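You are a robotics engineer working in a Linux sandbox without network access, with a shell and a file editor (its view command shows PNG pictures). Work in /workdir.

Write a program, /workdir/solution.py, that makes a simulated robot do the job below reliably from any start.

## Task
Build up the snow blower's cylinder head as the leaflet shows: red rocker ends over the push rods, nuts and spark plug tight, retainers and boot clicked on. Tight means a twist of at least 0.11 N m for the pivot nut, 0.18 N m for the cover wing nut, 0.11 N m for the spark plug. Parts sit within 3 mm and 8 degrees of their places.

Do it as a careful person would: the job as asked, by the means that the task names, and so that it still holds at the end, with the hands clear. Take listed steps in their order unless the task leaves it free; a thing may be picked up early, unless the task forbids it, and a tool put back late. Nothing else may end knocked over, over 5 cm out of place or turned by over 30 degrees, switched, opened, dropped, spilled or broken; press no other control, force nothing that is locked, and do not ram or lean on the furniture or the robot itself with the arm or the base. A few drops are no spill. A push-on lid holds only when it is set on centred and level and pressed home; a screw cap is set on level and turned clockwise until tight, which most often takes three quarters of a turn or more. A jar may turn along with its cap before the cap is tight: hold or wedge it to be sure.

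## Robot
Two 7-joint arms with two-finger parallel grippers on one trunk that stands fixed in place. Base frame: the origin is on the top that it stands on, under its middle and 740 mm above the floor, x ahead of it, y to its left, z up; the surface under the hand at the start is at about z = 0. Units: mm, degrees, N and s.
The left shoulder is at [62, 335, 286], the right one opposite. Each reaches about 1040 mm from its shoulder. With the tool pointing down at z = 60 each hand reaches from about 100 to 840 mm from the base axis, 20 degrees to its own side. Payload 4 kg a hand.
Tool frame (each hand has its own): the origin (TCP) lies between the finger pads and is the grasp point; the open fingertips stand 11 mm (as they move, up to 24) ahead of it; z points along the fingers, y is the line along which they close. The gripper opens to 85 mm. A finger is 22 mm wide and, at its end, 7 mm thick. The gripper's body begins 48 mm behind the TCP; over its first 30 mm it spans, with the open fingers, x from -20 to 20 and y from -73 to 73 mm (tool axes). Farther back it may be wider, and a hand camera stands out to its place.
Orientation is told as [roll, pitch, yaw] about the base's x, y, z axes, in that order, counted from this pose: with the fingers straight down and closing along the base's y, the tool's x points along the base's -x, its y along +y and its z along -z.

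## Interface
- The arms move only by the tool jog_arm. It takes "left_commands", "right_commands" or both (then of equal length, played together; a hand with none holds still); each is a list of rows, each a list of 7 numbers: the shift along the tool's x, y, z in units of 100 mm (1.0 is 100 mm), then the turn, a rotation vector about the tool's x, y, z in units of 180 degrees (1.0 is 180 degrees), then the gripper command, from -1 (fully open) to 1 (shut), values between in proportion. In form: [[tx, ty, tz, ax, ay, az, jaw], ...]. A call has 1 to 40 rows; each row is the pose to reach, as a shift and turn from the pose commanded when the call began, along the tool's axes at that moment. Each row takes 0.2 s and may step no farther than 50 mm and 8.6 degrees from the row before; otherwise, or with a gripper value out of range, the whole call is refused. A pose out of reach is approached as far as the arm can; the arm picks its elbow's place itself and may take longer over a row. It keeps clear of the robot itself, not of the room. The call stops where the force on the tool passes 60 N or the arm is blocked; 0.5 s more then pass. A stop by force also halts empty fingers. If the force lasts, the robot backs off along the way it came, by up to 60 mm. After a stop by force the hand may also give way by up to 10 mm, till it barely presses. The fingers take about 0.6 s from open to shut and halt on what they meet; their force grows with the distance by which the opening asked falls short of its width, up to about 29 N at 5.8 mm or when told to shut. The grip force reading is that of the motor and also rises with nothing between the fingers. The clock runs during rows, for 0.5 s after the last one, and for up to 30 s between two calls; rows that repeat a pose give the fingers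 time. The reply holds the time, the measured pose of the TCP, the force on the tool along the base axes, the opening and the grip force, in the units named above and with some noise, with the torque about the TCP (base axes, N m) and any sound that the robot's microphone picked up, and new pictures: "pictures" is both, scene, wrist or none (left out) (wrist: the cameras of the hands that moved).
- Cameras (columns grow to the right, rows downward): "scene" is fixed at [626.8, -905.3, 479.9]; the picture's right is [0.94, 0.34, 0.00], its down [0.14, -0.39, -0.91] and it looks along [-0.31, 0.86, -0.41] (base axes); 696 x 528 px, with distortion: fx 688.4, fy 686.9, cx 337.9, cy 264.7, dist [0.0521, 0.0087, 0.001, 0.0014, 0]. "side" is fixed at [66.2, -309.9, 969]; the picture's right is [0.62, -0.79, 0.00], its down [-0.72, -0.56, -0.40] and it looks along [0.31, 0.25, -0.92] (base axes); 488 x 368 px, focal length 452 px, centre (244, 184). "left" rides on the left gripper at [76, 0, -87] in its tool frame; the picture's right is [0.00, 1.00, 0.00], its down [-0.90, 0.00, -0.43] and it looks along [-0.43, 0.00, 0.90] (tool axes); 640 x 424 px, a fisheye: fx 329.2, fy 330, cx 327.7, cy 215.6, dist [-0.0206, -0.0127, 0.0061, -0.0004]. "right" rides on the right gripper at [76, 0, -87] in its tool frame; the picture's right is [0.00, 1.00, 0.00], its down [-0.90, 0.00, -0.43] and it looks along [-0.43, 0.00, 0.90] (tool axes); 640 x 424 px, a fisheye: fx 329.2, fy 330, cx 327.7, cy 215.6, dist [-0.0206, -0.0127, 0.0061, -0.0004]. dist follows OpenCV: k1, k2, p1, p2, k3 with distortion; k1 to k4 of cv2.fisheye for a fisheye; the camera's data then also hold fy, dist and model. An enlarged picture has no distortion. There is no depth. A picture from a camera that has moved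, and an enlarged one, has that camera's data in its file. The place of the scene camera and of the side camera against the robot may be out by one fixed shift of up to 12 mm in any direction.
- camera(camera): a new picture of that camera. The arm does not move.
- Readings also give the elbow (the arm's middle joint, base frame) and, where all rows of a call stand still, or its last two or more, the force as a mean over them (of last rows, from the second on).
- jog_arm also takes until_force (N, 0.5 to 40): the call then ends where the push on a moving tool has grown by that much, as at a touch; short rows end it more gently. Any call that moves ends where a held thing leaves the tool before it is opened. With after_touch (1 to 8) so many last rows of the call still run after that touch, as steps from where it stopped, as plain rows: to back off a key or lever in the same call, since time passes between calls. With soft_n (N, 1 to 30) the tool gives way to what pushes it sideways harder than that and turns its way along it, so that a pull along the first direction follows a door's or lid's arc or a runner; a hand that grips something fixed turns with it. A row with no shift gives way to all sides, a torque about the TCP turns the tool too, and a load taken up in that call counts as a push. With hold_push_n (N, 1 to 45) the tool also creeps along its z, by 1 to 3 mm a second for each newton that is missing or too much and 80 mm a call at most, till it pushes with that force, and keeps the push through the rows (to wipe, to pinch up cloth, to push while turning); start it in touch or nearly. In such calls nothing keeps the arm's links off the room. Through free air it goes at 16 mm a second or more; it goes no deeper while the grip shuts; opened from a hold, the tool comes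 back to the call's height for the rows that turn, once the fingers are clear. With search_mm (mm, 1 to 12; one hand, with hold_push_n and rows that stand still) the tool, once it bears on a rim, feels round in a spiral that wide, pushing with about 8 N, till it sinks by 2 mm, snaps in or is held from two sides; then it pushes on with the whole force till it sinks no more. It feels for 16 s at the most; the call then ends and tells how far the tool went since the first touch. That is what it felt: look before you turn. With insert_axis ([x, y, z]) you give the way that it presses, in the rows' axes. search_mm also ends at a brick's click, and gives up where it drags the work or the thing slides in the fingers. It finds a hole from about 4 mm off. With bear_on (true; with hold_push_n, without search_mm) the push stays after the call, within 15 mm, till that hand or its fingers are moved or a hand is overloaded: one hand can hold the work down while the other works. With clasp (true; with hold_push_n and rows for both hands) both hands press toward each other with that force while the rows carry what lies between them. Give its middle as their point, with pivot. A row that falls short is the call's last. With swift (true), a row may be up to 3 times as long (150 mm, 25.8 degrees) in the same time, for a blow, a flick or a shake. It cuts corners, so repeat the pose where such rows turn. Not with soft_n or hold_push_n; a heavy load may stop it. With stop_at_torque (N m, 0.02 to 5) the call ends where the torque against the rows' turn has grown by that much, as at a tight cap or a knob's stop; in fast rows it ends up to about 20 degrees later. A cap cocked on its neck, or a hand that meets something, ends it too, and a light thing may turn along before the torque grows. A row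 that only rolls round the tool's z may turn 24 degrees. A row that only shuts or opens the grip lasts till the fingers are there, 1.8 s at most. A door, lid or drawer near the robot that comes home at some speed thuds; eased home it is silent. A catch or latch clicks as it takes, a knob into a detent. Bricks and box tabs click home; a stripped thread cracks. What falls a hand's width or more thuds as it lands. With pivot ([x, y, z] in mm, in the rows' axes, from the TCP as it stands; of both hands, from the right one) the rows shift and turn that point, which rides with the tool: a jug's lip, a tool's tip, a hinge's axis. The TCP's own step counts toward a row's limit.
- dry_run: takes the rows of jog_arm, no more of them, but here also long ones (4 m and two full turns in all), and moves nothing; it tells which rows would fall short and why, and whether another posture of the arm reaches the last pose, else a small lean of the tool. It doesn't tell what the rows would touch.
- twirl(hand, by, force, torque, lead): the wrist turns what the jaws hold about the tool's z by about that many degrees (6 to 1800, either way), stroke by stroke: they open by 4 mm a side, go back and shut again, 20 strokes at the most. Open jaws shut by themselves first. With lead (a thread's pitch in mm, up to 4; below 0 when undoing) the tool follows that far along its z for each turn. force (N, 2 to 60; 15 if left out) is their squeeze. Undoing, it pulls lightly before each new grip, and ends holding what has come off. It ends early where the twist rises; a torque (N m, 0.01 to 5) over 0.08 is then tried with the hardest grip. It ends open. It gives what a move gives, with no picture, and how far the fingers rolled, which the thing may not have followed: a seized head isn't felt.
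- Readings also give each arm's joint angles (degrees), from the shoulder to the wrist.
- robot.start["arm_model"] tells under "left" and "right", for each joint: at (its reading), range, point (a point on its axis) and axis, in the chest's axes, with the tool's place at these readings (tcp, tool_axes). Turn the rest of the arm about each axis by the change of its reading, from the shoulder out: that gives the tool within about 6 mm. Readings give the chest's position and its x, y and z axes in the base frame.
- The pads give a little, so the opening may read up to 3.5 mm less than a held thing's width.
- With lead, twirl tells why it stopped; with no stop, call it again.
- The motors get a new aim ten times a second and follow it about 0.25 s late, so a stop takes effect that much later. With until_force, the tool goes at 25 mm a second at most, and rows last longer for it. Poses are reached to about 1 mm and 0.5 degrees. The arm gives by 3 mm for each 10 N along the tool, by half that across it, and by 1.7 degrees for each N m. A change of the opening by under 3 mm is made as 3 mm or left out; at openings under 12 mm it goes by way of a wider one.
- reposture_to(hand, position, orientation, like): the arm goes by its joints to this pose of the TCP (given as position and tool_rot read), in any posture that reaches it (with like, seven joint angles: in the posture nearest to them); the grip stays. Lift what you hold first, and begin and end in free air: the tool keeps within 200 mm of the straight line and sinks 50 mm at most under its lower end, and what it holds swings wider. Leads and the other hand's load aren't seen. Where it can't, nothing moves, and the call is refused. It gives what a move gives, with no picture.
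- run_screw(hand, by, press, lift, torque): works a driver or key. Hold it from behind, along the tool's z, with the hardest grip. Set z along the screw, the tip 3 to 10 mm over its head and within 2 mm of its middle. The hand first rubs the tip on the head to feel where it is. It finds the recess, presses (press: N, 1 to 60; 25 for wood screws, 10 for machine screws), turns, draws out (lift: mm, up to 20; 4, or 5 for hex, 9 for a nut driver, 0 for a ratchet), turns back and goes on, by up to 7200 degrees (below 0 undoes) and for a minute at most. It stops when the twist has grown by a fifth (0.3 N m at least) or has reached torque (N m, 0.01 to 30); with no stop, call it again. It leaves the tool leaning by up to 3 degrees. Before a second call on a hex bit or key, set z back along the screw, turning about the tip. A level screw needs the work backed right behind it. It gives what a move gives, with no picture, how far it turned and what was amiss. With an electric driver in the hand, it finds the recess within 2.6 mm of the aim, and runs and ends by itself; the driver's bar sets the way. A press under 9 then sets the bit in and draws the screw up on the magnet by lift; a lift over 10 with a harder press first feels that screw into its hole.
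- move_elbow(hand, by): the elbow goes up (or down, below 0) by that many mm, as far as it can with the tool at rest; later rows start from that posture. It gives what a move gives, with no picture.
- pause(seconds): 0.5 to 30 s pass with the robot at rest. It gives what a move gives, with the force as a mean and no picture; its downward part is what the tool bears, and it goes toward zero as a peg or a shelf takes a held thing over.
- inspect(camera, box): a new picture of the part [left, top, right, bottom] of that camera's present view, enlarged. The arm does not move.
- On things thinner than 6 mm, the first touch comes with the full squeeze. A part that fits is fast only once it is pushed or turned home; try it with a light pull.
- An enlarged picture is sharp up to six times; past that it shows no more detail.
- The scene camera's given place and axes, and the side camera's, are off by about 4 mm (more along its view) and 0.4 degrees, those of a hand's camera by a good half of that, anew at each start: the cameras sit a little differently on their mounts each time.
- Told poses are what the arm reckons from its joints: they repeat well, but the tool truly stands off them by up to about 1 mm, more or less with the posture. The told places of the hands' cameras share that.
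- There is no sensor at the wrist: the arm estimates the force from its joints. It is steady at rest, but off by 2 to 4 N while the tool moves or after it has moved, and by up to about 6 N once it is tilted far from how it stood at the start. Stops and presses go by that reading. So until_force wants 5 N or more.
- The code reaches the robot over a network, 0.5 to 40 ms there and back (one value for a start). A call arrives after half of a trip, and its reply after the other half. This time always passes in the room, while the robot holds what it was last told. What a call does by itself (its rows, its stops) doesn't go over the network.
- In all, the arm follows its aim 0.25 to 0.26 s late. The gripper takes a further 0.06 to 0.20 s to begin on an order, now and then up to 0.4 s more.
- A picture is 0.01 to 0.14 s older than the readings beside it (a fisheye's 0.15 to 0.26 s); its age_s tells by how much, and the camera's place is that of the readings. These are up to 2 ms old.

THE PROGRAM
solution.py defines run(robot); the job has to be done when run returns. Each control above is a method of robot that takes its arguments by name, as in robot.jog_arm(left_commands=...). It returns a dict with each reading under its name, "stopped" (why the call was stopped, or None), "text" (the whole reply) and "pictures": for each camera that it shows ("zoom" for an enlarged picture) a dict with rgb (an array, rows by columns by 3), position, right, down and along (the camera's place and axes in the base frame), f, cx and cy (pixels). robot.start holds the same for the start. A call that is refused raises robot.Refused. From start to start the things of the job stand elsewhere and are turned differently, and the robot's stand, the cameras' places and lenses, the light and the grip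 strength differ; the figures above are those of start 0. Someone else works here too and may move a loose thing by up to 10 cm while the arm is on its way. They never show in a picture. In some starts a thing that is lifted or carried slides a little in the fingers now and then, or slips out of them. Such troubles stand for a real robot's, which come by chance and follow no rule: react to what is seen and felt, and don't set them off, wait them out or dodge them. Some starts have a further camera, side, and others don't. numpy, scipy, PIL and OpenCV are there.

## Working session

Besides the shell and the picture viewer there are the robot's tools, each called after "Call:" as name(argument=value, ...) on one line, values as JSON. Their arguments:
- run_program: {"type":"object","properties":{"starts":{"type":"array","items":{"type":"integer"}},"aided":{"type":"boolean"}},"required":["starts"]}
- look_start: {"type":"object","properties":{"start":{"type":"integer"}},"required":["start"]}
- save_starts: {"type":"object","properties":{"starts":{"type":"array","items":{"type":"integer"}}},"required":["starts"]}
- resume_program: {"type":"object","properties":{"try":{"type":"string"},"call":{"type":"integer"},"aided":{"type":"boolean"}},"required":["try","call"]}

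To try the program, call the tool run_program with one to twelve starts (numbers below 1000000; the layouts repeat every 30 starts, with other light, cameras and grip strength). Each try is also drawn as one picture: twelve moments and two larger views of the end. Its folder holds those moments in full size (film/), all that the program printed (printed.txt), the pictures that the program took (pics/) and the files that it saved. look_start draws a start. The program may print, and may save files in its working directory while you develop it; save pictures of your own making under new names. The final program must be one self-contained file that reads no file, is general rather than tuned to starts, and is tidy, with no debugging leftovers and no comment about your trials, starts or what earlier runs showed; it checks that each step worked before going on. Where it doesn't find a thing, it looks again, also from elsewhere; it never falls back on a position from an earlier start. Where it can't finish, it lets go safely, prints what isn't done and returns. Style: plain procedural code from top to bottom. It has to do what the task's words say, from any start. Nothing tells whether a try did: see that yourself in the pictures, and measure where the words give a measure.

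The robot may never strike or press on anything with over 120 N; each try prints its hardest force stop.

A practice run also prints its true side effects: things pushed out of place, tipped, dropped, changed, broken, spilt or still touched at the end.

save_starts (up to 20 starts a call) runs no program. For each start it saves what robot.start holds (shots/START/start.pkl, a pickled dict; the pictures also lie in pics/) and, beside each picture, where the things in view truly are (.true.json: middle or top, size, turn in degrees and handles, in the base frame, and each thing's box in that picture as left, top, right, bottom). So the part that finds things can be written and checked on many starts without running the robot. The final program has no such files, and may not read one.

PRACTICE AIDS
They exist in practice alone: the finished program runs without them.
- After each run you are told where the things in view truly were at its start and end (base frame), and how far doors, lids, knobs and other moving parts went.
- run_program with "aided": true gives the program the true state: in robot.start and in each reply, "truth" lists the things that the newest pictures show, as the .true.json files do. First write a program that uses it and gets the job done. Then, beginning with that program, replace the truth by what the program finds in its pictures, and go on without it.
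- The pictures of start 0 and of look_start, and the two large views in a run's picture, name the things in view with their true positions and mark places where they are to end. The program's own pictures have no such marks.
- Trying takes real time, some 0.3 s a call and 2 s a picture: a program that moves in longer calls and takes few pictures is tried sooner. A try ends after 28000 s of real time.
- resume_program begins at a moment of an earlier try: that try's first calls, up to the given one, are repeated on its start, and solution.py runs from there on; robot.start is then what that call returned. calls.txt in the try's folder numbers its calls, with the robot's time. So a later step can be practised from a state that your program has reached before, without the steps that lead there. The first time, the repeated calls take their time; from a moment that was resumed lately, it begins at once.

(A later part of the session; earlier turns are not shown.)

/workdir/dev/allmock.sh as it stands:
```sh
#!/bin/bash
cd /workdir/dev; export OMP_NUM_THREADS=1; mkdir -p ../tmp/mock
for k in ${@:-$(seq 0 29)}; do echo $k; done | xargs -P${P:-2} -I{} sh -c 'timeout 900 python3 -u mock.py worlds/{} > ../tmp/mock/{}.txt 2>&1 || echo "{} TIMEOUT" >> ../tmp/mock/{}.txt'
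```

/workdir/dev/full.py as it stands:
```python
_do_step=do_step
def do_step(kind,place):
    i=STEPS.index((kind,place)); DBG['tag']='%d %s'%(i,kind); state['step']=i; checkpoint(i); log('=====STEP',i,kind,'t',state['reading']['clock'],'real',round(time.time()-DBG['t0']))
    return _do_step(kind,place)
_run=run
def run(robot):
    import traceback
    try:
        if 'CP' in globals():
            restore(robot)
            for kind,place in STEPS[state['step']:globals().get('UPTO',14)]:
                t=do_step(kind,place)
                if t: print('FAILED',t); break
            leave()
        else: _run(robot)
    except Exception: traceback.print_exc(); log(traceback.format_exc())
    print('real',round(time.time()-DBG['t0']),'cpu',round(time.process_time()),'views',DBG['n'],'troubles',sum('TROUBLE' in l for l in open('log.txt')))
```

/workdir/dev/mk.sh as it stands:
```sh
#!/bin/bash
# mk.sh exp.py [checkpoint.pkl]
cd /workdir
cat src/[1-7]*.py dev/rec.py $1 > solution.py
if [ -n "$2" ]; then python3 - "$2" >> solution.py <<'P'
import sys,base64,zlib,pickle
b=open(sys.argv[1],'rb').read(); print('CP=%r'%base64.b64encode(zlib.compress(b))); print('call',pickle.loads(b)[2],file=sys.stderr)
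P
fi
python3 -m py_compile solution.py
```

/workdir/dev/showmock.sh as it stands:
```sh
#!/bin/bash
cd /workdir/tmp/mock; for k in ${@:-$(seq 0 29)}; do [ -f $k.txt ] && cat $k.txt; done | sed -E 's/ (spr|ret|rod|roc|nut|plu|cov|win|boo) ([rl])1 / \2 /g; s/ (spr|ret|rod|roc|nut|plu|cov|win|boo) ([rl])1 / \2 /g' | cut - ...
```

```bash
cd /workdir; timeout 570 dev/allmock.sh 0 1 2 3 4 5 7 8 9 11 12 13 14 15 16; dev/showmock.sh 0 1 2 3 4 5 7 8 9 11 12 13 14 15 16
```

```text
0  r l ret l2>l1 l l l l roc r2>l1 nut r1[84] nut r1[84] plu r2>r1[296] r win r1[296] boo r3>r2>r1 t 959 pics 160 unw 6 elbow 134 {}
1  l l l ret l2>l1>l3>l2>r1(19s)~ r r roc l3>l2>l1(21s) l nut l3>l2>l1[84] nut l1[84] plu r3>r2>r1[296] r win r1[296] boo r2>r1 t 1133 pics 190 unw 15 elbow 178 {}
2  r r r ret l1>l3>l2>r1~ r r r r nut r1[80] nut r1[84] plu r3>r2>r1[296] r win r1[296] boo r2>r1 t 977 pics 170 unw 9 elbow 170 {}
3  r r r r r r r r nut r1[84] nut r2>r1[84] plu r3>l2>r1[296] r win r1[296] boo r2>r1 t 929 pics 156 unw 12 elbow 164 {}
4  r spr NONE>R0>l2>l1 ret r2>r1>l3>l2>l1(24s)~ l r r r r nut r1[80] nut r1[80] plu l2>l1[296] r win r1[296] boo r2>r1 t 1189 pics 176 unw 15 elbow 194 {}
5  r spr l2>r1(15s) r r r r r r nut r1[84] nut r1[84] plu r2>r1[296] r win r1[296] boo r3>r2>r1 t 904 pics 156 unw 8 elbow 141 {}
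7  r spr l2>l1(15s) l l l l l l nut r1[80] nut r1[80] plu r3>r2>r1[296] r win r1[296] boo r3>l2>r1 t 979 pics 160 unw 7 elbow 167 {}
8  r r ret r2>l1>l3>l2>l1~ ret r1>r3>r2>l1(26s)~ r r r r nut l2>l1[84] nut l1[80] plu r3>l2>r1[296](57s) r win r1[296] boo r2>r1 t 1232 pics 196 unw 10 elbow 173 {}
9  r r r r r r r r nut r1[84] nut r1[84] plu r2>r1[296] r win r1[296] boo r3>r2>r1 t 837 pics 152 unw 3 elbow 25 {}
11  r r r r r r l roc l3>l2>l1 nut l1[80] nut l1[84] plu r3>r2>r1[296] r win r1[296] boo r2>r1 t 955 pics 160 unw 8 elbow 159 {}
12  r r r ret NONE>R0>r2>l1>l3>l2>l1(22s)~ l l l l nut l1[84] nut l1[84] plu NONE>R0>r2>r1[296] r win r1[296] boo r2>r1 t 1013 pics 174 unw 12 elbow 175 {}
13  spr l2>r1(15s) r ret r2>l1 ret NONE>R0>r2>r1>l3>l2>r1(32s)~ r r r r nut r1[84] nut r3>r2>r1[80] plu r3>l2>r1[296] r win r1[296] boo r2>r1 t 1239 pics 192 unw 16 elbow 172 {}
14  r spr r2>r1 r ret r2>r1>l3>l2>l1(19s)~ r r r r nut r1[84] nut r1[84] plu r3>r2>r1[296] r win r1[296] r t 1032 pics 174 unw 9 elbow 159 {}
15  r l l ret l2>l1>r3>r2>r1~ r r r roc r3>l2>l1 nut l1[84] nut l3>r2>r1[80] plu r2>r1[296] r win r1[296] boo r3>r2>r1 t 1173 pics 190 unw 16 elbow 182 {}
16  r r r r r r r r nut r1[84] nut r1[80] plu r3>r2>l1[296] r win r1[296] boo r3>l2>l1 t 940 pics 156 unw 5 elbow 125 {}
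```

```bash
cd /workdir; timeout 570 dev/allmock.sh 17 19 20 21 23 24 25 26 27 28 29; dev/showmock.sh 17 19 20 21 23 24 25 26 27 28 29
```

```text
17  r spr r2>r1(16s) ret l1>l3>l2>r1~ r l l r r nut r1[84] nut r2>r1[84] plu r3>r2>r1[296] r win l1[296] boo l3>r2>r1 t 1169 pics 182 unw 19 elbow 70 {}
19  r l l ret l2>l1>l3>l2>l1(16s)~ l l l roc l2>l1 nut l1[84] nut l1[84] plu r2>r1[296] r win r2>r1[296] boo r2>r1 t 1033 pics 178 unw 14 elbow 194 {}
20  l l ret l2>l1 ret l2>r1>r3>r2>r1~ r r r r nut r1[80] nut r1[84] plu r3>r2>r1[296] r win r1[296] boo r3>l2>r1 t 1058 pics 182 unw 6 elbow 151 {}
21  r r r r r r r roc l3>l2>r1 nut r2>r1[84] nut r2>l1[84] plu r3>r2>r1[296] r win r1[296] boo r2>r1 t 1026 pics 168 unw 6 elbow 179 {}
23  r r ret l2>l1>l3>r2>r1(18s)~ ret r2>l1>l3>r2>r1~ r r r r nut r1[84] nut r1[84] plu r3>l2>r1[296] r win r2>r1[296] boo r2>r1 t 1178 pics 200 unw 13 elbow 174 {}
24  r spr r2>r1 r r r r r r nut r1[84] nut r3>l2>l1[80] plu l3>l2>l1[296] r win r1[296] boo r2>r1 t 1055 pics 164 unw 12 elbow 173 {}
25  r l l ret l2>l1>l3>l2>r1(17s)~ r r r r nut r1[80] nut r1[84] plu r2>r1[296] r win r1[296] boo r2>r1 t 997 pics 170 unw 8 elbow 164 {}
26  r r ret r2>l1>l3>r2>r1(15s)~ ret r2>r1 r r r r nut r1[84] nut r2>r1[80] plu r3>r2>r1[296] r win r1[296] boo r3>l2>r1 t 1130 pics 186 unw 10 elbow 155 {}
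27  r r ret r2>l1>l3>l2>r1(23s)~ ret r1>r3>l2>l1~ l l l roc l2>l1 nut l1[80] nut l1[80] plu r3>r2>r1[296] r win r1[296] boo r2>r1 t 1169 pics 196 unw 8 elbow 174 {}
28  r l ret l2>r1>r3>r2>r1~ r r r roc r2>r1 roc r3>l2>l1 nut l1[84] nut l3>r2>r1[80] plu r3>r2>r1[296] r win r1[296] boo r2>r1 t 1142 pics 194 unw 7 elbow 192 {}
29  r r r ret r1>r3>r2>r1~ r r l l nut l1[84] nut l1[80] plu r3>r2>r1[296] r win r1[296] boo l2>r1 t 1018 pics 170 unw 10 elbow 152 {}
```

```bash
cd /workdir; sed -i 's/>5600/>7500/' dev/rec.py; dev/mk.sh dev/full.py
```

```text
(no output)
```

Call:
run_program(starts=[184,193,190,198,199,200,203,204,205,207,208,202])

```text
start 184: the program ran to its end; ended at 1837 s after 941 calls; force stops 0; side effects: none; picture: runs/031_start184/film.png
truly, at the start (base frame, mm): cylinder head middle [268.0, -112.0, 72.0], turned 142.0 degrees; valve spring middle [108.0, 40.0, 23.0], turned 120.0 degrees; push rod middle [117.0, 180.0, 45.0], turned -45.0 degrees; rocker arm middle [147.0, 106.0, 19.0], turned -45.0 degrees; valve spring middle [66.0, -13.0, 10.0], turned -44.0 degrees; push rod middle [230.0, 67.0, 45.0], turned -45.0 degrees; rocker arm middle [206.0, 91.0, 19.0], turned 148.0 degrees; valve cover middle [505.0, -290.0, 52.0], turned -45.0 degrees; spring retainer middle [133.0, 207.0, 11.0], turned -157.0 degrees; pivot nut middle [12.0, 148.0, 7.0], turned -102.0 degrees; spring retainer middle [144.0, -19.0, 16.0], turned -45.0 degrees; pivot nut middle [186.0, 23.0, 19.0], turned -45.0 degrees; cover wing nut middle [410.0, -264.0, 21.0], turned -77.0 degrees; spark plug middle [488.0, -192.0, 22.0], turned 174.0 degrees; plug boot middle [350.0, -361.0, 10.0], turned -115.0 degrees; parts board middle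 [472.0, -256.0, 12.0], turned -45.0 degrees
truly, at the end (base frame, mm): cylinder head middle [268.0, -113.0, 72.0], turned 141.0 degrees; valve spring middle [287.0, -89.0, 63.0], turned 122.0 degrees; push rod middle [249.0, -136.0, 53.0], turned -129.0 degrees; rocker arm middle [268.0, -113.0, 93.0], turned 140.0 degrees; valve spring middle [324.0, -119.0, 63.0], turned -67.0 degrees; push rod middle [287.0, -165.0, 53.0], turned -58.0 degrees; rocker arm middle [306.0, -142.0, 93.0], turned 141.0 degrees; valve cover middle [288.0, -128.0, 92.0], turned -39.0 degrees; spring retainer middle [324.0, -119.0, 78.0], turned -88.0 degrees; pivot nut middle [306.0, -143.0, 104.0], turned -97.0 degrees; spring retainer middle [287.0, -89.0, 78.0], turned -62.0 degrees; pivot nut middle [268.0, -113.0, 104.0], turned 170.0 degrees; cover wing nut middle [287.0, -128.0, 140.0], turned -90.0 degrees; spark plug middle [217.0, -71.0, 74.0], turned 172.0 degrees; plug boot middle [217.0, -71.0, 94.0], turned 137.0 degrees; parts board middle [472.0, -256.0, 12.0], turned -45.0 degrees
The cylinder head is built up.
real 4317 cpu 219 views 205 troubles 2

start 193: the program ran to its end; ended at 2022 s after 1101 calls; force stops 0; side effects: none; picture: runs/031_start193/film.png
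truly, at the start (base frame, mm): cylinder head middle [283.0, -99.0, 72.0], turned -45.0 degrees; valve spring middle [65.0, 79.0, 23.0], turned 128.0 degrees; push rod middle [117.0, 180.0, 45.0], turned -45.0 degrees; rocker arm middle [130.0, 119.0, 19.0], turned -45.0 degrees; valve spring middle [104.0, -42.0, 10.0], turned -45.0 degrees; push rod middle [230.0, 67.0, 45.0], turned -45.0 degrees; rocker arm middle [168.0, 81.0, 19.0], turned -45.0 degrees; valve cover middle [494.0, -331.0, 52.0], turned -7.0 degrees; spring retainer middle [-7.0, 68.0, 4.0], turned -177.0 degrees; pivot nut middle [73.0, 136.0, 19.0], turned -45.0 degrees; spring retainer middle [178.0, -21.0, 11.0], turned 60.0 degrees; pivot nut middle [280.0, 70.0, 8.0], turned 89.0 degrees; cover wing nut middle [409.0, -260.0, 21.0], turned 82.0 degrees; spark plug middle [431.0, -128.0, 14.0], turned 109.0 degrees; plug boot middle [448.0, -221.0, 22.0], turned -106.0 degrees; parts board middle [470.0, -258.0, 12.0], turned -45.0 degrees
truly, at the end (base frame, mm): cylinder head middle [283.0, -99.0, 72.0], turned -45.0 degrees; valve spring middle [262.0, -120.0, 63.0], turned 117.0 degrees; push rod middle [304.0, -78.0, 53.0], turned -79.0 degrees; rocker arm middle [284.0, -98.0, 93.0], turned -47.0 degrees; valve spring middle [228.0, -86.0, 63.0], turned 124.0 degrees; push rod middle [270.0, -44.0, 53.0], turned -54.0 degrees; rocker arm middle [249.0, -65.0, 93.0], turned -45.0 degrees; valve cover middle [266.0, -83.0, 92.0], turned -45.0 degrees; spring retainer middle [228.0, -86.0, 78.0], turned -143.0 degrees; pivot nut middle [283.0, -99.0, 104.0], turned -25.0 degrees; spring retainer middle [262.0, -120.0, 78.0], turned -65.0 degrees; pivot nut middle [249.0, -65.0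, 104.0], turned -4.0 degrees; cover wing nut middle [266.0, -82.0, 140.0], turned 98.0 degrees; spark plug middle [329.0, -146.0, 74.0], turned -100.0 degrees; plug boot middle [329.0, -146.0, 94.0], turned 19.0 degrees; parts board middle [470.0, -258.0, 12.0], turned -45.0 degrees
The cylinder head is built up.
real 4752 cpu 244 views 217 troubles 1

start 190: the program ran to its end; ended at 1810 s after 956 calls; force stops 0; side effects: none; picture: runs/031_start190/film.png
truly, at the start (base frame, mm): cylinder head middle [303.0, -58.0, 72.0], turned 40.0 degrees; valve spring middle [105.0, -35.0, 11.0], turned 115.0 degrees; push rod middle [117.0, 180.0, 45.0], turned -45.0 degrees; rocker arm middle [92.0, 209.0, 7.0], turned -19.0 degrees; valve spring middle [80.0, 76.0, 23.0], turned -115.0 degrees; push rod middle [230.0, 67.0, 45.0], turned -45.0 degrees; rocker arm middle [168.0, 81.0, 19.0], turned -45.0 degrees; valve cover middle [500.0, -326.0, 52.0], turned -9.0 degrees; spring retainer middle [118.0, 125.0, 16.0], turned -74.0 degrees; pivot nut middle [73.0, 136.0, 19.0], turned -45.0 degrees; spring retainer middle [158.0, 151.0, 16.0], turned 78.0 degrees; pivot nut middle [225.0, 21.0, 8.0], turned 45.0 degrees; cover wing nut middle [358.0, -281.0, 14.0], turned 60.0 degrees; spark plug middle [355.0, -181.0, 9.0], turned 111.0 degrees; plug boot middle [444.0, -234.0, 22.0], turned -105.0 degrees; leaflet middle [550.0, 11.0, 133.0], turned -46.0 degrees
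truly, at the end (base frame, mm): cylinder head middle [303.0, -58.0, 72.0], turned 40.0 degrees; valve spring middle [322.0, -82.0, 63.0], turned -50.0 degrees; push rod middle [283.0, -36.0, 53.0], turned -63.0 degrees; rocker arm middle [266.0, -89.0, 93.0], turned 38.0 degrees; valve spring middle [285.0, -112.0, 63.0], turned -105.0 degrees; push rod middle [246.0, -67.0, 53.0], turned 14.0 degrees; rocker arm middle [302.0, -58.0, 93.0], turned 38.0 degrees; valve cover middle [284.0, -74.0, 92.0], turned 40.0 degrees; spring retainer middle [322.0, -82.0, 78.0], turned 163.0 degrees; pivot nut middle [303.0, -58.0, 104.0], turned -134.0 degrees; spring retainer middle [285.0, -112.0, 78.0], turned 44.0 degrees; pivot nut middle [266.0, -89.0, 104.0], turned -165.0 degrees; cover wing nut middle [284.0, -74.0, 140.0], turned -63.0 degrees; spark plug middle [353.0, -16.0, 74.0], turned -141.0 degrees; plug boot middle [353.0, -16.0, 94.0], turned -23.0 degrees; parts board middle [470.0, -258.0, 12.0], turned -45.0 degrees
The cylinder head is built up.
real 4158 cpu 202 views 199 troubles 0

start 198: the program ran to its end; ended at 1841 s after 982 calls; force stops 0; side effects: none; picture: runs/031_start198/film.png
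truly, at the start (base frame, mm): cylinder head middle [396.0, -263.0, 72.0], turned 137.0 degrees; valve spring middle [99.0, -174.0, 11.0], turned 139.0 degrees; push rod middle [187.0, -32.0, 45.0], turned -45.0 degrees; rocker arm middle [201.0, -93.0, 19.0], turned -45.0 degrees; valve spring middle [156.0, -192.0, 23.0], turned 169.0 degrees; push rod middle [301.0, -145.0, 45.0], turned -45.0 degrees; rocker arm middle [231.0, -124.0, 19.0], turned -73.0 degrees; valve cover middle [584.0, -515.0, 52.0], turned -49.0 degrees; spring retainer middle [101.0, -118.0, 16.0], turned -45.0 degrees; pivot nut middle [141.0, -108.0, 19.0], turned 30.0 degrees; spring retainer middle [214.0, -231.0, 16.0], turned -45.0 degrees; pivot nut middle [242.0, -212.0, 19.0], turned 140.0 degrees; cover wing nut middle [513.0, -561.0, 21.0], turned -52.0 degrees; spark plug middle [465.0, -423.0, 22.0], turned -106.0 degrees; plug boot middle [428.0, -515.0, 10.0], turned -155.0 degrees; parts board middle [553.0, -479.0, 12.0], turned -49.0 degrees
truly, at the end (base frame, mm): cylinder head middle [397.0, -263.0, 72.0], turned 137.0 degrees; valve spring middle [417.0, -241.0, 63.0], turned 178.0 degrees; push rod middle [377.0, -284.0, 53.0], turned -144.0 degrees; rocker arm middle [396.0, -263.0, 93.0], turned 135.0 degrees; valve spring middle [453.0, -274.0, 63.0], turned 63.0 degrees; push rod middle [412.0, -317.0, 53.0], turned 29.0 degrees; rocker arm middle [432.0, -295.0, 93.0], turned 136.0 degrees; valve cover middle [414.0, -280.0, 92.0], turned -43.0 degrees; spring retainer middle [452.0, -274.0, 78.0], turned -32.0 degrees; pivot nut middle [397.0, -263.0, 104.0], turned 108.0 degrees; spring retainer middle [417.0, -241.0, 78.0], turned -56.0 degrees;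 pivot nut middle [432.0, -296.0, 104.0], turned 13.0 degrees; cover wing nut middle [414.0, -279.0, 140.0], turned -123.0 degrees; spark plug middle [349.0, -217.0, 74.0], turned -54.0 degrees; plug boot middle [349.0, -217.0, 94.0], turned -15.0 degrees; parts board middle [553.0, -479.0, 12.0], turned -49.0 degrees
The cylinder head is built up.
real 4193 cpu 200 views 191 troubles 1

start 199: the program ran to its end; ended at 1946 s after 1027 calls; force stops 0; side effects: none; picture: runs/031_start199/film.png
truly, at the start (base frame, mm): cylinder head middle [361.0, -231.0, 72.0], turned -44.0 degrees; valve spring middle [123.0, -124.0, 11.0], turned 59.0 degrees; push rod middle [187.0, 39.0, 45.0], turned -45.0 degrees; rocker arm middle [91.0, -38.0, 19.0], turned -73.0 degrees; valve spring middle [180.0, -88.0, 23.0], turned 161.0 degrees; push rod middle [301.0, -74.0, 45.0], turned -45.0 degrees; rocker arm middle [195.0, -186.0, 16.0], turned 92.0 degrees; valve cover middle [575.0, -433.0, 52.0], turned -45.0 degrees; spring retainer middle [270.0, 3.0, 10.0], turned 141.0 degrees; pivot nut middle [144.0, -5.0, 19.0], turned -45.0 degrees; spring retainer middle [283.0, -117.0, 16.0], turned 108.0 degrees; pivot nut middle [334.0, -60.0, 7.0], turned -9.0 degrees; cover wing nut middle [506.0, -510.0, 10.0], turned -145.0 degrees; spark plug middle [514.0, -280.0, 22.0], turned -152.0 degrees; plug boot middle [475.0, -506.0, 10.0], turned -99.0 degrees; parts board middle [541.0, -400.0, 12.0], turned -45.0 degrees
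truly, at the end (base frame, mm): cylinder head middle [361.0, -230.0, 72.0], turned -44.0 degrees; valve spring middle [307.0, -218.0, 63.0], turned -148.0 degrees; push rod middle [382.0, -209.0, 53.0], turned -133.0 degrees; rocker arm middle [362.0, -230.0, 93.0], turned -45.0 degrees; valve spring middle [341.0, -252.0, 63.0], turned 179.0 degrees; push rod middle [348.0, -175.0, 53.0], turned -109.0 degrees; rocker arm middle [327.0, -197.0, 93.0], turned -45.0 degrees; valve cover middle [344.0, -214.0, 92.0], turned -45.0 degrees; spring retainer middle [306.0, -218.0, 78.0], turned 148.0 degrees; pivot nut middle [361.0, -230.0, 104.0], turned -30.0 degrees; spring retainer middle [341.0, -251.0, 78.0], turned 61.0 degrees; pivot nut middle [327.0, -196.0, 104.0], turned 61.0 degrees; cover wing nut middle [344.0, -213.0, 140.0], turned 81.0 degrees; spark plug middle [409.0, -276.0, 74.0], turned -2.0 degrees; plug boot middle [409.0, -276.0, 94.0], turned -29.0 degrees; parts board middle [541.0, -399.0, 12.0], turned -45.0 degrees
The cylinder head is built up.
real 4459 cpu 232 views 225 troubles 4

start 200: the program ran to its end; ended at 1665 s after 890 calls; force stops 0; side effects: none; picture: runs/031_start200/film.png
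truly, at the start (base frame, mm): cylinder head middle [383.0, -220.0, 72.0], turned -148.0 degrees; valve spring middle [110.0, -115.0, 11.0], turned -103.0 degrees; push rod middle [187.0, 39.0, 45.0], turned -45.0 degrees; rocker arm middle [201.0, -22.0, 19.0], turned -45.0 degrees; valve spring middle [177.0, -123.0, 23.0], turned -45.0 degrees; push rod middle [301.0, -74.0, 45.0], turned -45.0 degrees; rocker arm middle [239.0, -61.0, 19.0], turned -45.0 degrees; valve cover middle [581.0, -449.0, 52.0], turned -105.0 degrees; spring retainer middle [74.0, -51.0, 16.0], turned 100.0 degrees; pivot nut middle [144.0, -5.0, 19.0], turned -45.0 degrees; spring retainer middle [244.0, -174.0, 11.0], turned -131.0 degrees; pivot nut middle [273.0, 2.0, 7.0], turned 175.0 degrees; cover wing nut middle [449.0, -402.0, 21.0], turned -51.0 degrees; spark plug middle [511.0, -333.0, 22.0], turned -27.0 degrees; plug boot middle [431.0, -455.0, 10.0], turned -168.0 degrees; leaflet middle [670.0, -159.0, 133.0], turned -42.0 degrees
truly, at the end (base frame, mm): cylinder head middle [383.0, -219.0, 72.0], turned -148.0 degrees; valve spring middle [408.0, -169.0, 63.0], turned -87.0 degrees; push rod middle [399.0, -245.0, 53.0], turned -177.0 degrees; rocker arm middle [383.0, -220.0, 93.0], turned -149.0 degrees; valve spring middle [367.0, -194.0, 63.0], turned -2.0 degrees; push rod middle [440.0, -220.0, 53.0], turned -119.0 degrees; rocker arm middle [424.0, -194.0, 93.0], turned -149.0 degrees; valve cover middle [403.0, -207.0, 92.0], turned -148.0 degrees; spring retainer middle [367.0, -194.0, 78.0], turned 126.0 degrees; pivot nut middle [383.0, -219.0, 104.0], turned -166.0 degrees; spring retainer middle [408.0, -169.0, 78.0], turned 138.0 degrees; pivot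 nut middle [423.0, -194.0, 104.0], turned 143.0 degrees; cover wing nut middle [403.0, -207.0, 140.0], turned -107.0 degrees; spark plug middle [327.0, -254.0, 74.0], turned -178.0 degrees; plug boot middle [327.0, -254.0, 94.0], turned 112.0 degrees; parts board middle [539.0, -418.0, 12.0], turned -51.0 degrees
The cylinder head is built up.
real 3917 cpu 205 views 201 troubles 3

start 203: the program ran to its end; ended at 1672 s after 896 calls; force stops 0; side effects: none; picture: runs/031_start203/film.png
truly, at the start (base frame, mm): cylinder head middle [354.0, -170.0, 72.0], turned -45.0 degrees; valve spring middle [154.0, 4.0, 23.0], turned 170.0 degrees; push rod middle [187.0, 110.0, 45.0], turned -45.0 degrees; rocker arm middle [201.0, 48.0, 19.0], turned -45.0 degrees; valve spring middle [117.0, -20.0, 23.0], turned 102.0 degrees; push rod middle [301.0, -4.0, 45.0], turned -45.0 degrees; rocker arm middle [283.0, 55.0, 18.0], turned -14.0 degrees; valve cover middle [572.0, -340.0, 52.0], turned -140.0 degrees; spring retainer middle [215.0, 132.0, 11.0], turned -42.0 degrees; pivot nut middle [144.0, 66.0, 19.0], turned -45.0 degrees; spring retainer middle [253.0, -91.0, 10.0], turned 119.0 degrees; pivot nut middle [270.0, -28.0, 19.0], turned -13.0 degrees; cover wing nut middle [434.0, -358.0, 12.0], turned -174.0 degrees; spark plug middle [443.0, -262.0, 22.0], turned 135.0 degrees; plug boot middle [467.0, -410.0, 10.0], turned 36.0 degrees; leaflet middle [625.0, -51.0, 133.0], turned -45.0 degrees
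truly, at the end (base frame, mm): cylinder head middle [353.0, -170.0, 72.0], turned -45.0 degrees; valve spring middle [299.0, -157.0, 63.0], turned 108.0 degrees; push rod middle [374.0, -149.0, 53.0], turned -121.0 degrees; rocker arm middle [354.0, -170.0, 93.0], turned -46.0 degrees; valve spring middle [332.0, -190.0, 63.0], turned 146.0 degrees; push rod middle [340.0, -115.0, 53.0], turned -117.0 degrees; rocker arm middle [319.0, -136.0, 93.0], turned -47.0 degrees; valve cover middle [336.0, -153.0, 92.0], turned -45.0 degrees; spring retainer middle [298.0, -157.0, 78.0], turned -84.0 degrees; pivot nut middle [353.0, -170.0, 104.0], turned 167.0 degrees; spring retainer middle [332.0, -191.0, 78.0], turned 39.0 degrees; pivot nut middle [320.0, -136.0, 104.0], turned -131.0 degrees; cover wing nut middle [336.0, -153.0, 140.0], turned -101.0 degrees; spark plug middle [400.0, -217.0, 74.0], turned 60.0 degrees; plug boot middle [400.0, -217.0, 94.0], turned -111.0 degrees; parts board middle [541.0, -329.0, 12.0], turned -45.0 degrees
The cylinder head is built up.
real 4123 cpu 198 views 197 troubles 1

start 204: the program ran to its end; ended at 1680 s after 909 calls; force stops 0; side effects: none; picture: runs/031_start204/film.png
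truly, at the start (base frame, mm): cylinder head middle [270.0, -110.0, 72.0], turned -150.0 degrees; valve spring middle [64.0, 77.0, 23.0], turned 148.0 degrees; push rod middle [117.0, 180.0, 45.0], turned -45.0 degrees; rocker arm middle [130.0, 119.0, 19.0], turned -45.0 degrees; valve spring middle [82.0, 14.0, 23.0], turned 100.0 degrees; push rod middle [230.0, 67.0, 45.0], turned -45.0 degrees; rocker arm middle [168.0, 81.0, 19.0], turned -45.0 degrees; valve cover middle [490.0, -339.0, 52.0], turned 61.0 degrees; spring retainer middle [30.0, 94.0, 16.0], turned -45.0 degrees; pivot nut middle [61.0, 182.0, 8.0], turned -135.0 degrees; spring retainer middle [144.0, -19.0, 16.0], turned -45.0 degrees; pivot nut middle [186.0, 23.0, 19.0], turned -45.0 degrees; cover wing nut middle [362.0, -307.0, 9.0], turned -61.0 degrees; spark plug middle [342.0, -261.0, 14.0], turned 177.0 degrees; plug boot middle [428.0, -237.0, 22.0], turned 40.0 degrees; parts board middle [470.0, -258.0, 12.0], turned -45.0 degrees
truly, at the end (base frame, mm): cylinder head middle [270.0, -109.0, 72.0], turned -150.0 degrees; valve spring middle [297.0, -59.0, 63.0], turned 134.0 degrees; push rod middle [285.0, -135.0, 53.0], turned -78.0 degrees; rocker arm middle [270.0, -110.0, 93.0], turned -151.0 degrees; valve spring middle [256.0, -83.0, 63.0], turned -70.0 degrees; push rod middle [326.0, -111.0, 53.0], turned 27.0 degrees; rocker arm middle [313.0, -86.0, 93.0], turned -151.0 degrees; valve cover middle [291.0, -98.0, 92.0], turned 29.0 degrees; spring retainer middle [297.0, -59.0, 78.0], turned -28.0 degrees; pivot nut middle [312.0, -85.0, 104.0], turned -28.0 degrees; spring retainer middle [255.0, -83.0, 78.0], turned -4.0 degrees; pivot nut middle [270.0, -109.0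, 104.0], turned -115.0 degrees; cover wing nut middle [291.0, -97.0, 140.0], turned -79.0 degrees; spark plug middle [213.0, -142.0, 74.0], turned 150.0 degrees; plug boot middle [213.0, -142.0, 94.0], turned -99.0 degrees; parts board middle [470.0, -258.0, 12.0], turned -45.0 degrees
The cylinder head is built up.
real 4029 cpu 207 views 203 troubles 4

start 205: the program ran to its end; ended at 1695 s after 923 calls; force stops 0; side effects: none; picture: runs/031_start205/film.png
truly, at the start (base frame, mm): cylinder head middle [397.0, -124.0, 72.0], turned -129.0 degrees; valve spring middle [136.0, -63.0, 11.0], turned 52.0 degrees; push rod middle [187.0, 110.0, 45.0], turned -45.0 degrees; rocker arm middle [201.0, 48.0, 19.0], turned -45.0 degrees; valve spring middle [177.0, -109.0, 11.0], turned -166.0 degrees; push rod middle [301.0, -4.0, 45.0], turned -45.0 degrees; rocker arm middle [239.0, 10.0, 19.0], turned -45.0 degrees; valve cover middle [578.0, -375.0, 52.0], turned 142.0 degrees; spring retainer middle [91.0, -8.0, 11.0], turned -77.0 degrees; pivot nut middle [144.0, 87.0, 19.0], turned 61.0 degrees; spring retainer middle [214.0, -90.0, 16.0], turned -45.0 degrees; pivot nut middle [262.0, -63.0, 19.0], turned -154.0 degrees; cover wing nut middle [467.0, -409.0, 9.0], turned 16.0 degrees; spark plug middle [453.0, -249.0, 15.0], turned 172.0 degrees; plug boot middle [473.0, -309.0, 22.0], turned 131.0 degrees; leaflet middle [640.0, -44.0, 133.0], turned -47.0 degrees
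truly, at the end (base frame, mm): cylinder head middle [397.0, -124.0, 72.0], turned -129.0 degrees; valve spring middle [404.0, -68.0, 63.0], turned 138.0 degrees; push rod middle [420.0, -143.0, 53.0], turned -86.0 degrees; rocker arm middle [398.0, -125.0, 93.0], turned -130.0 degrees; valve spring middle [374.0, -105.0, 63.0], turned -54.0 degrees; push rod middle [451.0, -105.0, 53.0], turned -28.0 degrees; rocker arm middle [427.0, -88.0, 93.0], turned -129.0 degrees; valve cover middle [413.0, -105.0, 92.0], turned 51.0 degrees; spring retainer middle [404.0, -68.0, 78.0], turned -23.0 degrees; pivot nut middle [427.0, -87.0, 104.0], turned -48.0 degrees; spring retainer middle [374.0, -105.0, 78.0], turned -9.0 degrees; pivot nut middle [397.0, -124.0, 104.0], turned 123.0 degrees; cover wing nut middle [412.0, -105.0, 140.0], turned 8.0 degrees; spark plug middle [355.0, -175.0, 74.0], turned -129.0 degrees; plug boot middle [355.0, -175.0, 94.0], turned -93.0 degrees; parts board middle [541.0, -329.0, 12.0], turned -45.0 degrees
The cylinder head is built up.
real 3995 cpu 210 views 201 troubles 4

start 207: the program ran to its end; ended at 1746 s after 960 calls; force stops 0; side effects: none; picture: runs/031_start207/film.png
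truly, at the start (base frame, mm): cylinder head middle [387.0, -136.0, 72.0], turned -127.0 degrees; valve spring middle [106.0, -30.0, 11.0], turned 83.0 degrees; push rod middle [187.0, 110.0, 45.0], turned -45.0 degrees; rocker arm middle [201.0, 48.0, 19.0], turned -45.0 degrees; valve spring middle [206.0, -32.0, 23.0], turned -37.0 degrees; push rod middle [301.0, -4.0, 45.0], turned -45.0 degrees; rocker arm middle [111.0, 47.0, 19.0], turned -148.0 degrees; valve cover middle [572.0, -356.0, 52.0], turned 45.0 degrees; spring retainer middle [147.0, 111.0, 10.0], turned -149.0 degrees; pivot nut middle [341.0, -3.0, 7.0], turned -44.0 degrees; spring retainer middle [226.0, -119.0, 10.0], turned -13.0 degrees; pivot nut middle [237.0, -73.0, 19.0], turned -119.0 degrees; cover wing nut middle [454.0, -372.0, 12.0], turned 27.0 degrees; spark plug middle [531.0, -277.0, 22.0], turned 29.0 degrees; plug boot middle [462.0, -313.0, 22.0], turned 41.0 degrees; parts board middle [530.0, -312.0, 12.0], turned -53.0 degrees
truly, at the end (base frame, mm): cylinder head middle [387.0, -136.0, 72.0], turned -127.0 degrees; valve spring middle [393.0, -79.0, 63.0], turned 35.0 degrees; push rod middle [412.0, -153.0, 53.0], turned -154.0 degrees; rocker arm middle [388.0, -136.0, 93.0], turned -128.0 degrees; valve spring middle [364.0, -118.0, 63.0], turned -78.0 degrees; push rod middle [440.0, -115.0, 53.0], turned -125.0 degrees; rocker arm middle [416.0, -97.0, 93.0], turned -129.0 degrees; valve cover middle [402.0, -117.0, 92.0], turned 53.0 degrees; spring retainer middle [392.0, -79.0, 78.0], turned -134.0 degrees; pivot nut middle [416.0, -97.0, 104.0], turned -6.0 degrees; spring retainer middle [363.0, -118.0, 78.0], turned 51.0 degrees; pivot nut middle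 [387.0, -136.0, 104.0], turned -147.0 degrees; cover wing nut middle [402.0, -116.0, 140.0], turned 174.0 degrees; spark plug middle [348.0, -188.0, 74.0], turned -47.0 degrees; plug boot middle [348.0, -188.0, 94.0], turned -93.0 degrees; parts board middle [530.0, -312.0, 12.0], turned -53.0 degrees
The cylinder head is built up.
real 4195 cpu 194 views 187 troubles 1

start 208: the program ran to its end; ended at 1115 s after 656 calls; force stops 0; side effects: none; picture: runs/031_start208/film.png
truly, at the start (base frame, mm): cylinder head middle [357.0, -257.0, 72.0], turned -42.0 degrees; valve spring middle [184.0, -99.0, 23.0], turned 177.0 degrees; push rod middle [187.0, 39.0, 45.0], turned -45.0 degrees; rocker arm middle [234.0, 49.0, 7.0], turned -9.0 degrees; valve spring middle [112.0, -113.0, 11.0], turned 54.0 degrees; push rod middle [301.0, -74.0, 45.0], turned -45.0 degrees; rocker arm middle [77.0, -63.0, 17.0], turned 110.0 degrees; valve cover middle [588.0, -457.0, 52.0], turned -46.0 degrees; spring retainer middle [223.0, -31.0, 16.0], turned 39.0 degrees; pivot nut middle [106.0, -1.0, 8.0], turned -146.0 degrees; spring retainer middle [276.0, -140.0, 10.0], turned -64.0 degrees; pivot nut middle [172.0, 16.0, 19.0], turned -44.0 degrees; cover wing nut middle [479.0, -441.0, 21.0], turned -127.0 degrees; spark plug middle [626.0, -352.0, 15.0], turned 44.0 degrees; plug boot middle [532.0, -395.0, 22.0], turned -53.0 degrees; parts board middle [554.0, -422.0, 12.0], turned -46.0 degrees
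truly, at the end (base frame, mm): cylinder head middle [357.0, -257.0, 72.0], turned -42.0 degrees; valve spring middle [337.0, -279.0, 63.0], turned -172.0 degrees; push rod middle [377.0, -234.0, 53.0], turned -70.0 degrees; rocker arm middle [357.0, -257.0, 93.0], turned -43.0 degrees; valve spring middle [302.0, -247.0, 63.0], turned -154.0 degrees; push rod middle [342.0, -202.0, 53.0], turned -38.0 degrees; rocker arm middle [322.0, -225.0, 93.0], turned -42.0 degrees; valve cover middle [588.0, -457.0, 52.0], turned -46.0 degrees; spring retainer middle [337.0, -279.0, 78.0], turned -1.0 degrees; pivot nut middle [106.0, -1.0, 8.0], turned -146.0 degrees; spring retainer middle [301.0, -247.0, 78.0], turned -64.0 degrees; pivot nut middle [357.0, -257.0, 104.0], turned 9.0 degrees; cover wing nut middle [370.0, -219.0, 60.0], turned 46.0 degrees; spark plug middle [626.0, -352.0, 15.0], turned 44.0 degrees; plug boot middle [532.0, -395.0, 22.0], turned -53.0 degrees; parts board middle [201.0, -60.0, 16.0], turned -45.0 degrees
Not finished: the nut is not where it was seen. Still to be fitted: nut, plug, cover, wing nut, boot.
real 2288 cpu 147 views 194 troubles 8

start 202: the program ran to its end; ended at 1755 s after 948 calls; force stops 0; side effects: none; picture: runs/031_start202/film.png
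truly, at the start (base frame, mm): cylinder head middle [385.0, -305.0, 72.0], turned 29.0 degrees; valve spring middle [139.0, -156.0, 23.0], turned -45.0 degrees; push rod middle [187.0, -32.0, 45.0], turned -45.0 degrees; rocker arm middle [61.0, -119.0, 7.0], turned -146.0 degrees; valve spring middle [140.0, -214.0, 11.0], turned 162.0 degrees; push rod middle [301.0, -145.0, 45.0], turned -45.0 degrees; rocker arm middle [197.0, -87.0, 19.0], turned -50.0 degrees; valve cover middle [601.0, -511.0, 52.0], turned 89.0 degrees; spring retainer middle [146.0, -71.0, 16.0], turned 110.0 degrees; pivot nut middle [284.0, -79.0, 8.0], turned -40.0 degrees; spring retainer middle [334.0, -131.0, 10.0], turned -143.0 degrees; pivot nut middle [232.0, -117.0, 19.0], turned 3.0 degrees; cover wing nut middle [507.0, -432.0, 21.0], turned 65.0 degrees; spark plug middle [544.0, -597.0, 22.0], turned -150.0 degrees; plug boot middle [496.0, -562.0, 16.0], turned -106.0 degrees; parts board middle [541.0, -470.0, 12.0], turned -45.0 degrees
truly, at the end (base frame, mm): cylinder head middle [385.0, -305.0, 72.0], turned 29.0 degrees; valve spring middle [400.0, -331.0, 63.0], turned -106.0 degrees; push rod middle [371.0, -279.0, 53.0], turned -105.0 degrees; rocker arm middle [343.0, -329.0, 93.0], turned 27.0 degrees; valve spring middle [357.0, -355.0, 63.0], turned -114.0 degrees; push rod middle [329.0, -303.0, 53.0], turned -153.0 degrees; rocker arm middle [384.0, -305.0, 93.0], turned 28.0 degrees; valve cover middle [364.0, -317.0, 92.0], turned 29.0 degrees; spring retainer middle [399.0, -332.0, 78.0], turned 7.0 degrees; pivot nut middle [343.0, -329.0, 104.0], turned -21.0 degrees; spring retainer middle [358.0, -355.0, 78.0], turned 176.0 degrees; pivot nut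 middle [385.0, -305.0, 104.0], turned -38.0 degrees; cover wing nut middle [364.0, -317.0, 140.0], turned 54.0 degrees; spark plug middle [443.0, -273.0, 74.0], turned -105.0 degrees; plug boot middle [443.0, -273.0, 94.0], turned -121.0 degrees; parts board middle [541.0, -470.0, 12.0], turned -45.0 degrees
The cylinder head is built up.
real 4142 cpu 235 views 201 troubles 1
```

```bash
cd /workdir; cat tmp/lg.sh; grep -E "TROUBLE|SHUNNED|SWING|leant|thud|left the tool|^PUSH" runs/031_start*/log.txt | grep -v start208 | sed -E "s/runs.031_start//; s/.log.txt//; s/\{.*\} t / t /; s/ p \[.*q \[[^]]*\]//" | cut -c1-170; echo; grep -E "=====STEP|TROUBLE|SHUNNED|SWING|leant|thud|left the tool|^PUSH|^found|^forget|^examine|^PLAN|^on seat|^in hand|^standoff|^gap|^landed|^searched|^site" runs/031_start208/log.txt | awk '/=====STEP 0/{skip=1} /=====STEP 8/{skip=0} !skip' | cut -c1-170
```

```text
#!/bin/bash
# compact log: only notes and calls with remarks
grep -v "inspect -> " $1/log.txt | awk '!/^#/ || /\[\x27/' | sed -E "s/ q \[[^]]*\]//; s/ T \[[^]]*\]//; s/ r \[[^]]*\]//" | cut -c1-${2:-230}
184:PUSH spring 1 ('right', array([ 0.82, -0.  , -0.57, 78.4 , -0.  , -1.  ,  0.  , 15.79, -0.57,  0.  , -0.82, 40.45]), array([ 78.4 , -57.21,  40.45]), False)
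184:TROUBLE the spring is not where it was seen
184:TROUBLE the nut is not seen where it should be under the hand
193:PUSH retainer 2 ('right', array([ 0.5 , -0.71, -0.5 ,  2.67, -0.87, -0.41, -0.29, 72.09,  0.  ,  0.57, -0.82, 32.81]), array([-33.83, 135.31,  32.81]), True)
193:TROUBLE the retainer did not click on
198:SWING left [ 60.  25.   0.  98. -13.  46.  73.] [ 61.  20.  12. 112. -44.  38.  83.]
198:#153 jog_arm left  t 284.4 ['stopped in row 3 (left hand): the held thing left the tool; the commanded pose is now the measured one']
198:TROUBLE the rocker is not where it was seen
199:#828 jog_arm right  t 1528.8 ['heard: thud', 'stopped in row 9 (right hand): the held thing left the tool; the commanded pose is now the measured one']
199:TROUBLE the right hand was stopped on its way
199:PUSH boot 1 ('right', array([   0.87,   -0.5 ,    0.  ,  426.98,   -0.5 ,   -0.87,    0.  , -343.7 ,    0.  ,    0.  ,   -1.  ,   38.52]), array([ 478.6 , -292.08,   
199:TROUBLE the boot is not where it was seen
199:PUSH boot 1 ('right', array([   0.78,   -0.5 ,   -0.37,  474.2 ,   -0.45,   -0.87,    0.21, -301.56,   -0.42,    0.  ,   -0.91,   40.9 ]), array([ 510.7 , -238.34,   
199:TROUBLE the boot is not where it was seen
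199:#938 jog_arm right  t 1784.9 ['heard: thud', 'stopped in row 6 (right hand): the held thing left the tool; the commanded pose is now the measured one']
199:TROUBLE the right hand was stopped on its way
200:TROUBLE the spring is not seen where it should be under the hand
200:TROUBLE the spring is not where it was seen
200:#592 jog_arm right  t 1013.3 ['stopped in row 4 (right hand): the held thing left the tool; the commanded pose is now the measured one']
200:TROUBLE the right hand was stopped on its way
202:#230 jog_arm right  t 409.5 ['stopped in row 1 (right hand): the held thing left the tool; the commanded pose is now the measured one']
202:TROUBLE the right hand was stopped on its way
202:SWING right [-16.  11.   3. 131. 134.   9.  38.] [-42.  49.   0.  62. -41.  90. 120.]
203:#189 jog_arm left  t 338.9 ['stopped in row 3 (left hand): the held thing left the tool; the commanded pose is now the measured one']
203:TROUBLE the retainer did not click on
204:TROUBLE the spring did not go on
204:TROUBLE the spring is not where it was seen
204:TROUBLE the nut is not seen where it should be under the hand
204:TROUBLE the nut is not where it was seen
205:#549 jog_arm right  t 948.3 ['stopped in row 4 (right hand): the held thing left the tool; the commanded pose is now the measured one']
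205:TROUBLE the plug was not picked up
205:#568 jog_arm right  t 982.4 ['stopped in row 5 (right hand): the held thing left the tool; the commanded pose is now the measured one']
205:TROUBLE the right hand was stopped on its way
205:#585 jog_arm right  t 1013.7 ['stopped in row 4 (right hand): the held thing left the tool; the commanded pose is now the measured one']
205:TROUBLE the plug was not picked up
205:#714 jog_arm right  t 1266.9 ['stopped in row 4 (right hand): the held thing left the tool; the commanded pose is now the measured one']
205:TROUBLE the cover was not picked up
207:#160 jog_arm right  t 279.9 ['stopped in row 3 (right hand): the held thing left the tool; the commanded pose is now the measured one']
207:TROUBLE the nut does not get tight

found rod 1 [188.04  36.29  45.02] [-0.   -0.01  1.  ]
found rod 2 [299.94 -75.4   45.03] [-0. -0.  1.]
site [232.23  47.05] 31.0 [(1.0, 'rocker')]
site [ 74.23 -65.95] 34.0 [(0.98, 'rocker'), (np.float64(0.66), 'nut')]
site [ 111.23 -112.95] 13.0 [(1.0, 'spring')]
site [223.23 -32.95] 11.0 [(1.05, 'retainer')]
site [ 274.23 -140.95] 12.0 [(np.float64(1.0), 'retainer')]
site [184.23 -99.95] 10.0 [(1.03, 'spring'), (0.88, 'boot')]
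site [107.23  -1.95] 11.0 [(np.float64(0.89), 'nut'), (0.9, 'wing nut')]
site [172.23  16.05] 8.0 [(1.14, 'nut'), (0.9, 'wing nut')]
site [  44.23 -161.95] 8.0 []
site [385.23 -58.95] 7.0 []
found nut 1 [172.01  14.96  18.38] [-0.  0.  1.]
found retainer 1 [223.18 -32.52  16.08] [-0. -0.  1.]
found spring 1 [ 183.7  -100.29   22.68] [ 0. -0.  1.]
found rocker 1 [235.46  47.53   9.26] [0.75 0.63 0.2 ]
found spring 2 [ 111.33 -114.07   10.78] [0. 0. 1.]
found retainer 2 [ 274.77 -141.07   13.12] [ 0.44 -0.47  0.77]
found rocker 2 [ 77.58 -63.61  19.35] [-0.23 -0.22  0.95]
found wing nut 1 [103.98   1.72  15.58] [-0.49  0.78  0.4 ]
found cover 1 [ 587.46 -457.18   52.01] [-0.  0.  1.]
site [ 653.18 -281.73] 66.0 []
site [ 626.18 -351.73] 26.0 [(1.0, 'plug')]
site [ 532.18 -395.73] 19.0 [(1.13, 'boot')]
site [ 479.18 -443.73] 10.0 [(1.01, 'nut')]
site [ 550.18 -332.73] 13.0 []
found boot 1 [ 532.17 -395.59   22.05] [-0.8 -0.6 -0. ]
found nut 2 [ 478.73 -441.27   17.89] [ 0. -0.  1.]
found plug 1 [ 626.06 -353.38   15.97] [ 0.2   0.89 -0.42]
=====STEP 8 nut t 530.0 real 1155
examine nut 1 0.88 (array([171.23,  17.04,  18.58]), array([-0.,  0.,  1.]))
PLAN nut 1 ('left', 1, array([-0.97, -0.26,  0.  ,  0.  , -0.26,  0.97,  0.  ,  0.  , -0.  ,  0.  , -1.  , 21.44]), 3.9, 4.0)
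standoff 0.68 [-0.29  0.53  0.05  0.27 -0.05 -0.02]
gap 16.3 16.6
in hand 0.68 [-0.31 -0.02  0.64  0.18 -0.89 -0.1 ]
landed -0.61
on seat nut 1 0.63 [ 0.28 -0.86  3.51] 1.1 164
on seat nut 1 0.63 [-0.23 -0.02  3.44] 0.3 131
on seat nut 1 0.65 [-0.21 -0.03  1.44] 0.5 91
on seat nut 1 0.66 [-0.07 -0.03 -0.44] 0.6 -139
on seat nut 1 0.67 [-0.19  0.03 -0.58] 0.1 57
=====STEP 9 nut t 756.0 real 1591
examine nut 2 0.69 (array([ 478.61, -441.39,   17.63]), array([-0.,  0.,  1.]))
PLAN nut 2 ('right', 1, array([-0.26,  0.97,  0.  ,  0.  ,  0.97,  0.26,  0.  ,  0.  ,  0.  ,  0.  , -1.  , 19.44]), 0.9, 4.0)
standoff 0.01 [ 0.29  0.12 -0.   -0.    0.   -0.  ]
TROUBLE the nut is not seen where it should be under the hand
examine nut 2 0.31 (array([ 471.8 , -447.82,   21.69]), array([-0.71, -0.67,  0.23]))
forget nut 2 [ 478.61 -441.39   17.63]
TROUBLE the nut is not where it was seen
site [ 463.61 -412.39] 12.0 [(np.float64(0.93), 'nut')]
site [ 551.61 -329.39] 12.0 []
found nut 2 [ 465.54 -413.84   15.51] [0.03 0.05 1.  ]
examine nut 2 0.7 (array([ 465.34, -414.79,   17.96]), array([0., 0., 1.]))
PLAN nut 2 ('right', 1, array([ 0.71, -0.71,  0.  ,  0.  , -0.71, -0.71,  0.  ,  0.  ,  0.  ,  0.  , -1.  , 19.44]), 1.3, 4.0)
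standoff 0.51 [ 0.15  0.5  -0.26 -0.16 -0.2   0.04]
gap 15.6 16.6
in hand 0.48 [ 0.22  0.08  0.29 -0.16  3.04  0.03]
landed -2.17
on seat nut 2 0.33 [0.61 0.15 0.26] 1.0 38
on seat nut 2 0.5 [-0.7   0.5  -2.26] 1.2 44
TROUBLE the nut has slid down its stud without taking the thread
examine nut 2 0.72 (array([ 321.04, -225.38,  102.6 ]), array([0.05, 0.05, 1.  ]))
PLAN nut 2 ('right', 1, array([ 0.71, -0.71,  0.  ,  0.  , -0.71, -0.71,  0.  ,  0.  ,  0.  ,  0.  , -1.  , 24.44]), 3.2, 4.0)
standoff 0.52 [ 0.25 -0.3  -0.06 -0.01 -0.01  0.  ]
gap 16.0 16.6
in hand 0.47 [-0.09  0.29  0.52 -0.17  1.89 -0.01]
landed -2.94
on seat nut 2 0.67 [-0.4  -0.12 -4.05] 0.8 76
on seat nut 2 0.56 [ 0.06  0.1  -2.13] 1.4 76
TROUBLE the nut has slid down its stud without taking the thread
examine nut 2 0.78 (array([ 321.77, -225.08,  102.42]), array([-0.06, -0.03,  1.  ]))
PLAN nut 2 ('right', 1, array([ 0.26, -0.97,  0.  ,  0.  , -0.97, -0.26,  0.  ,  0.  ,  0.  ,  0.  , -1.  , 24.44]), 3.2, 4.0)
standoff 0.56 [-0.12  0.09 -0.17 -0.14 -0.06 -0.02]
gap 16.0 16.6
in hand 0.55 [-3.83  0.02  4.53 -0.7  -6.84 -0.47]
landed -0.67
on seat nut 2 0.15 [-0.18 -0.34  2.19] 0.0 105
TROUBLE the nut is not on its seat
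on seat nut 2 0.17 [-0.03  0.11  2.32] 0.2 107
forget nut 2 [ 321.41 -225.1   106.72]
TROUBLE the nut is not on its seat
site [  43.74 -160.36] 7.0 []
site [ 658.72 -282.44] 59.0 []
site [ 551.72 -334.44] 12.0 []
site [  43.74 -159.36] 7.0 []
site [ 655.72 -284.44] 62.0 []
site [ 550.72 -336.44] 9.0 []
site [  45.74 -160.36] 7.0 []
found nut 2 [ 333.99 -225.27  109.16] [-0.7   0.72 -0.01]
examine nut 2 0.51 (array([ 333.18, -224.61,  112.33]), array([-0.74,  0.67, -0.  ]))
PLAN nut 2 ('left', 3, array([-0.  , -0.97, -0.26,  5.94, -0.  ,  0.26, -0.97, 22.16,  1.  ,  0.  , -0.  , -4.  ]), 3.5, 4.0)
standoff 0.33 [-1.03 -0.68  0.03 -0.15 -0.16  0.29]
gap 4.6 16.6
TROUBLE the nut was not picked up
examine nut 2 0.48 (array([ 331.74, -225.01,  118.53]), array([ 0.83, -0.56, -0.02]))
forget nut 2 [ 332.12 -225.47  112.63]
TROUBLE the nut is not where it was seen
```

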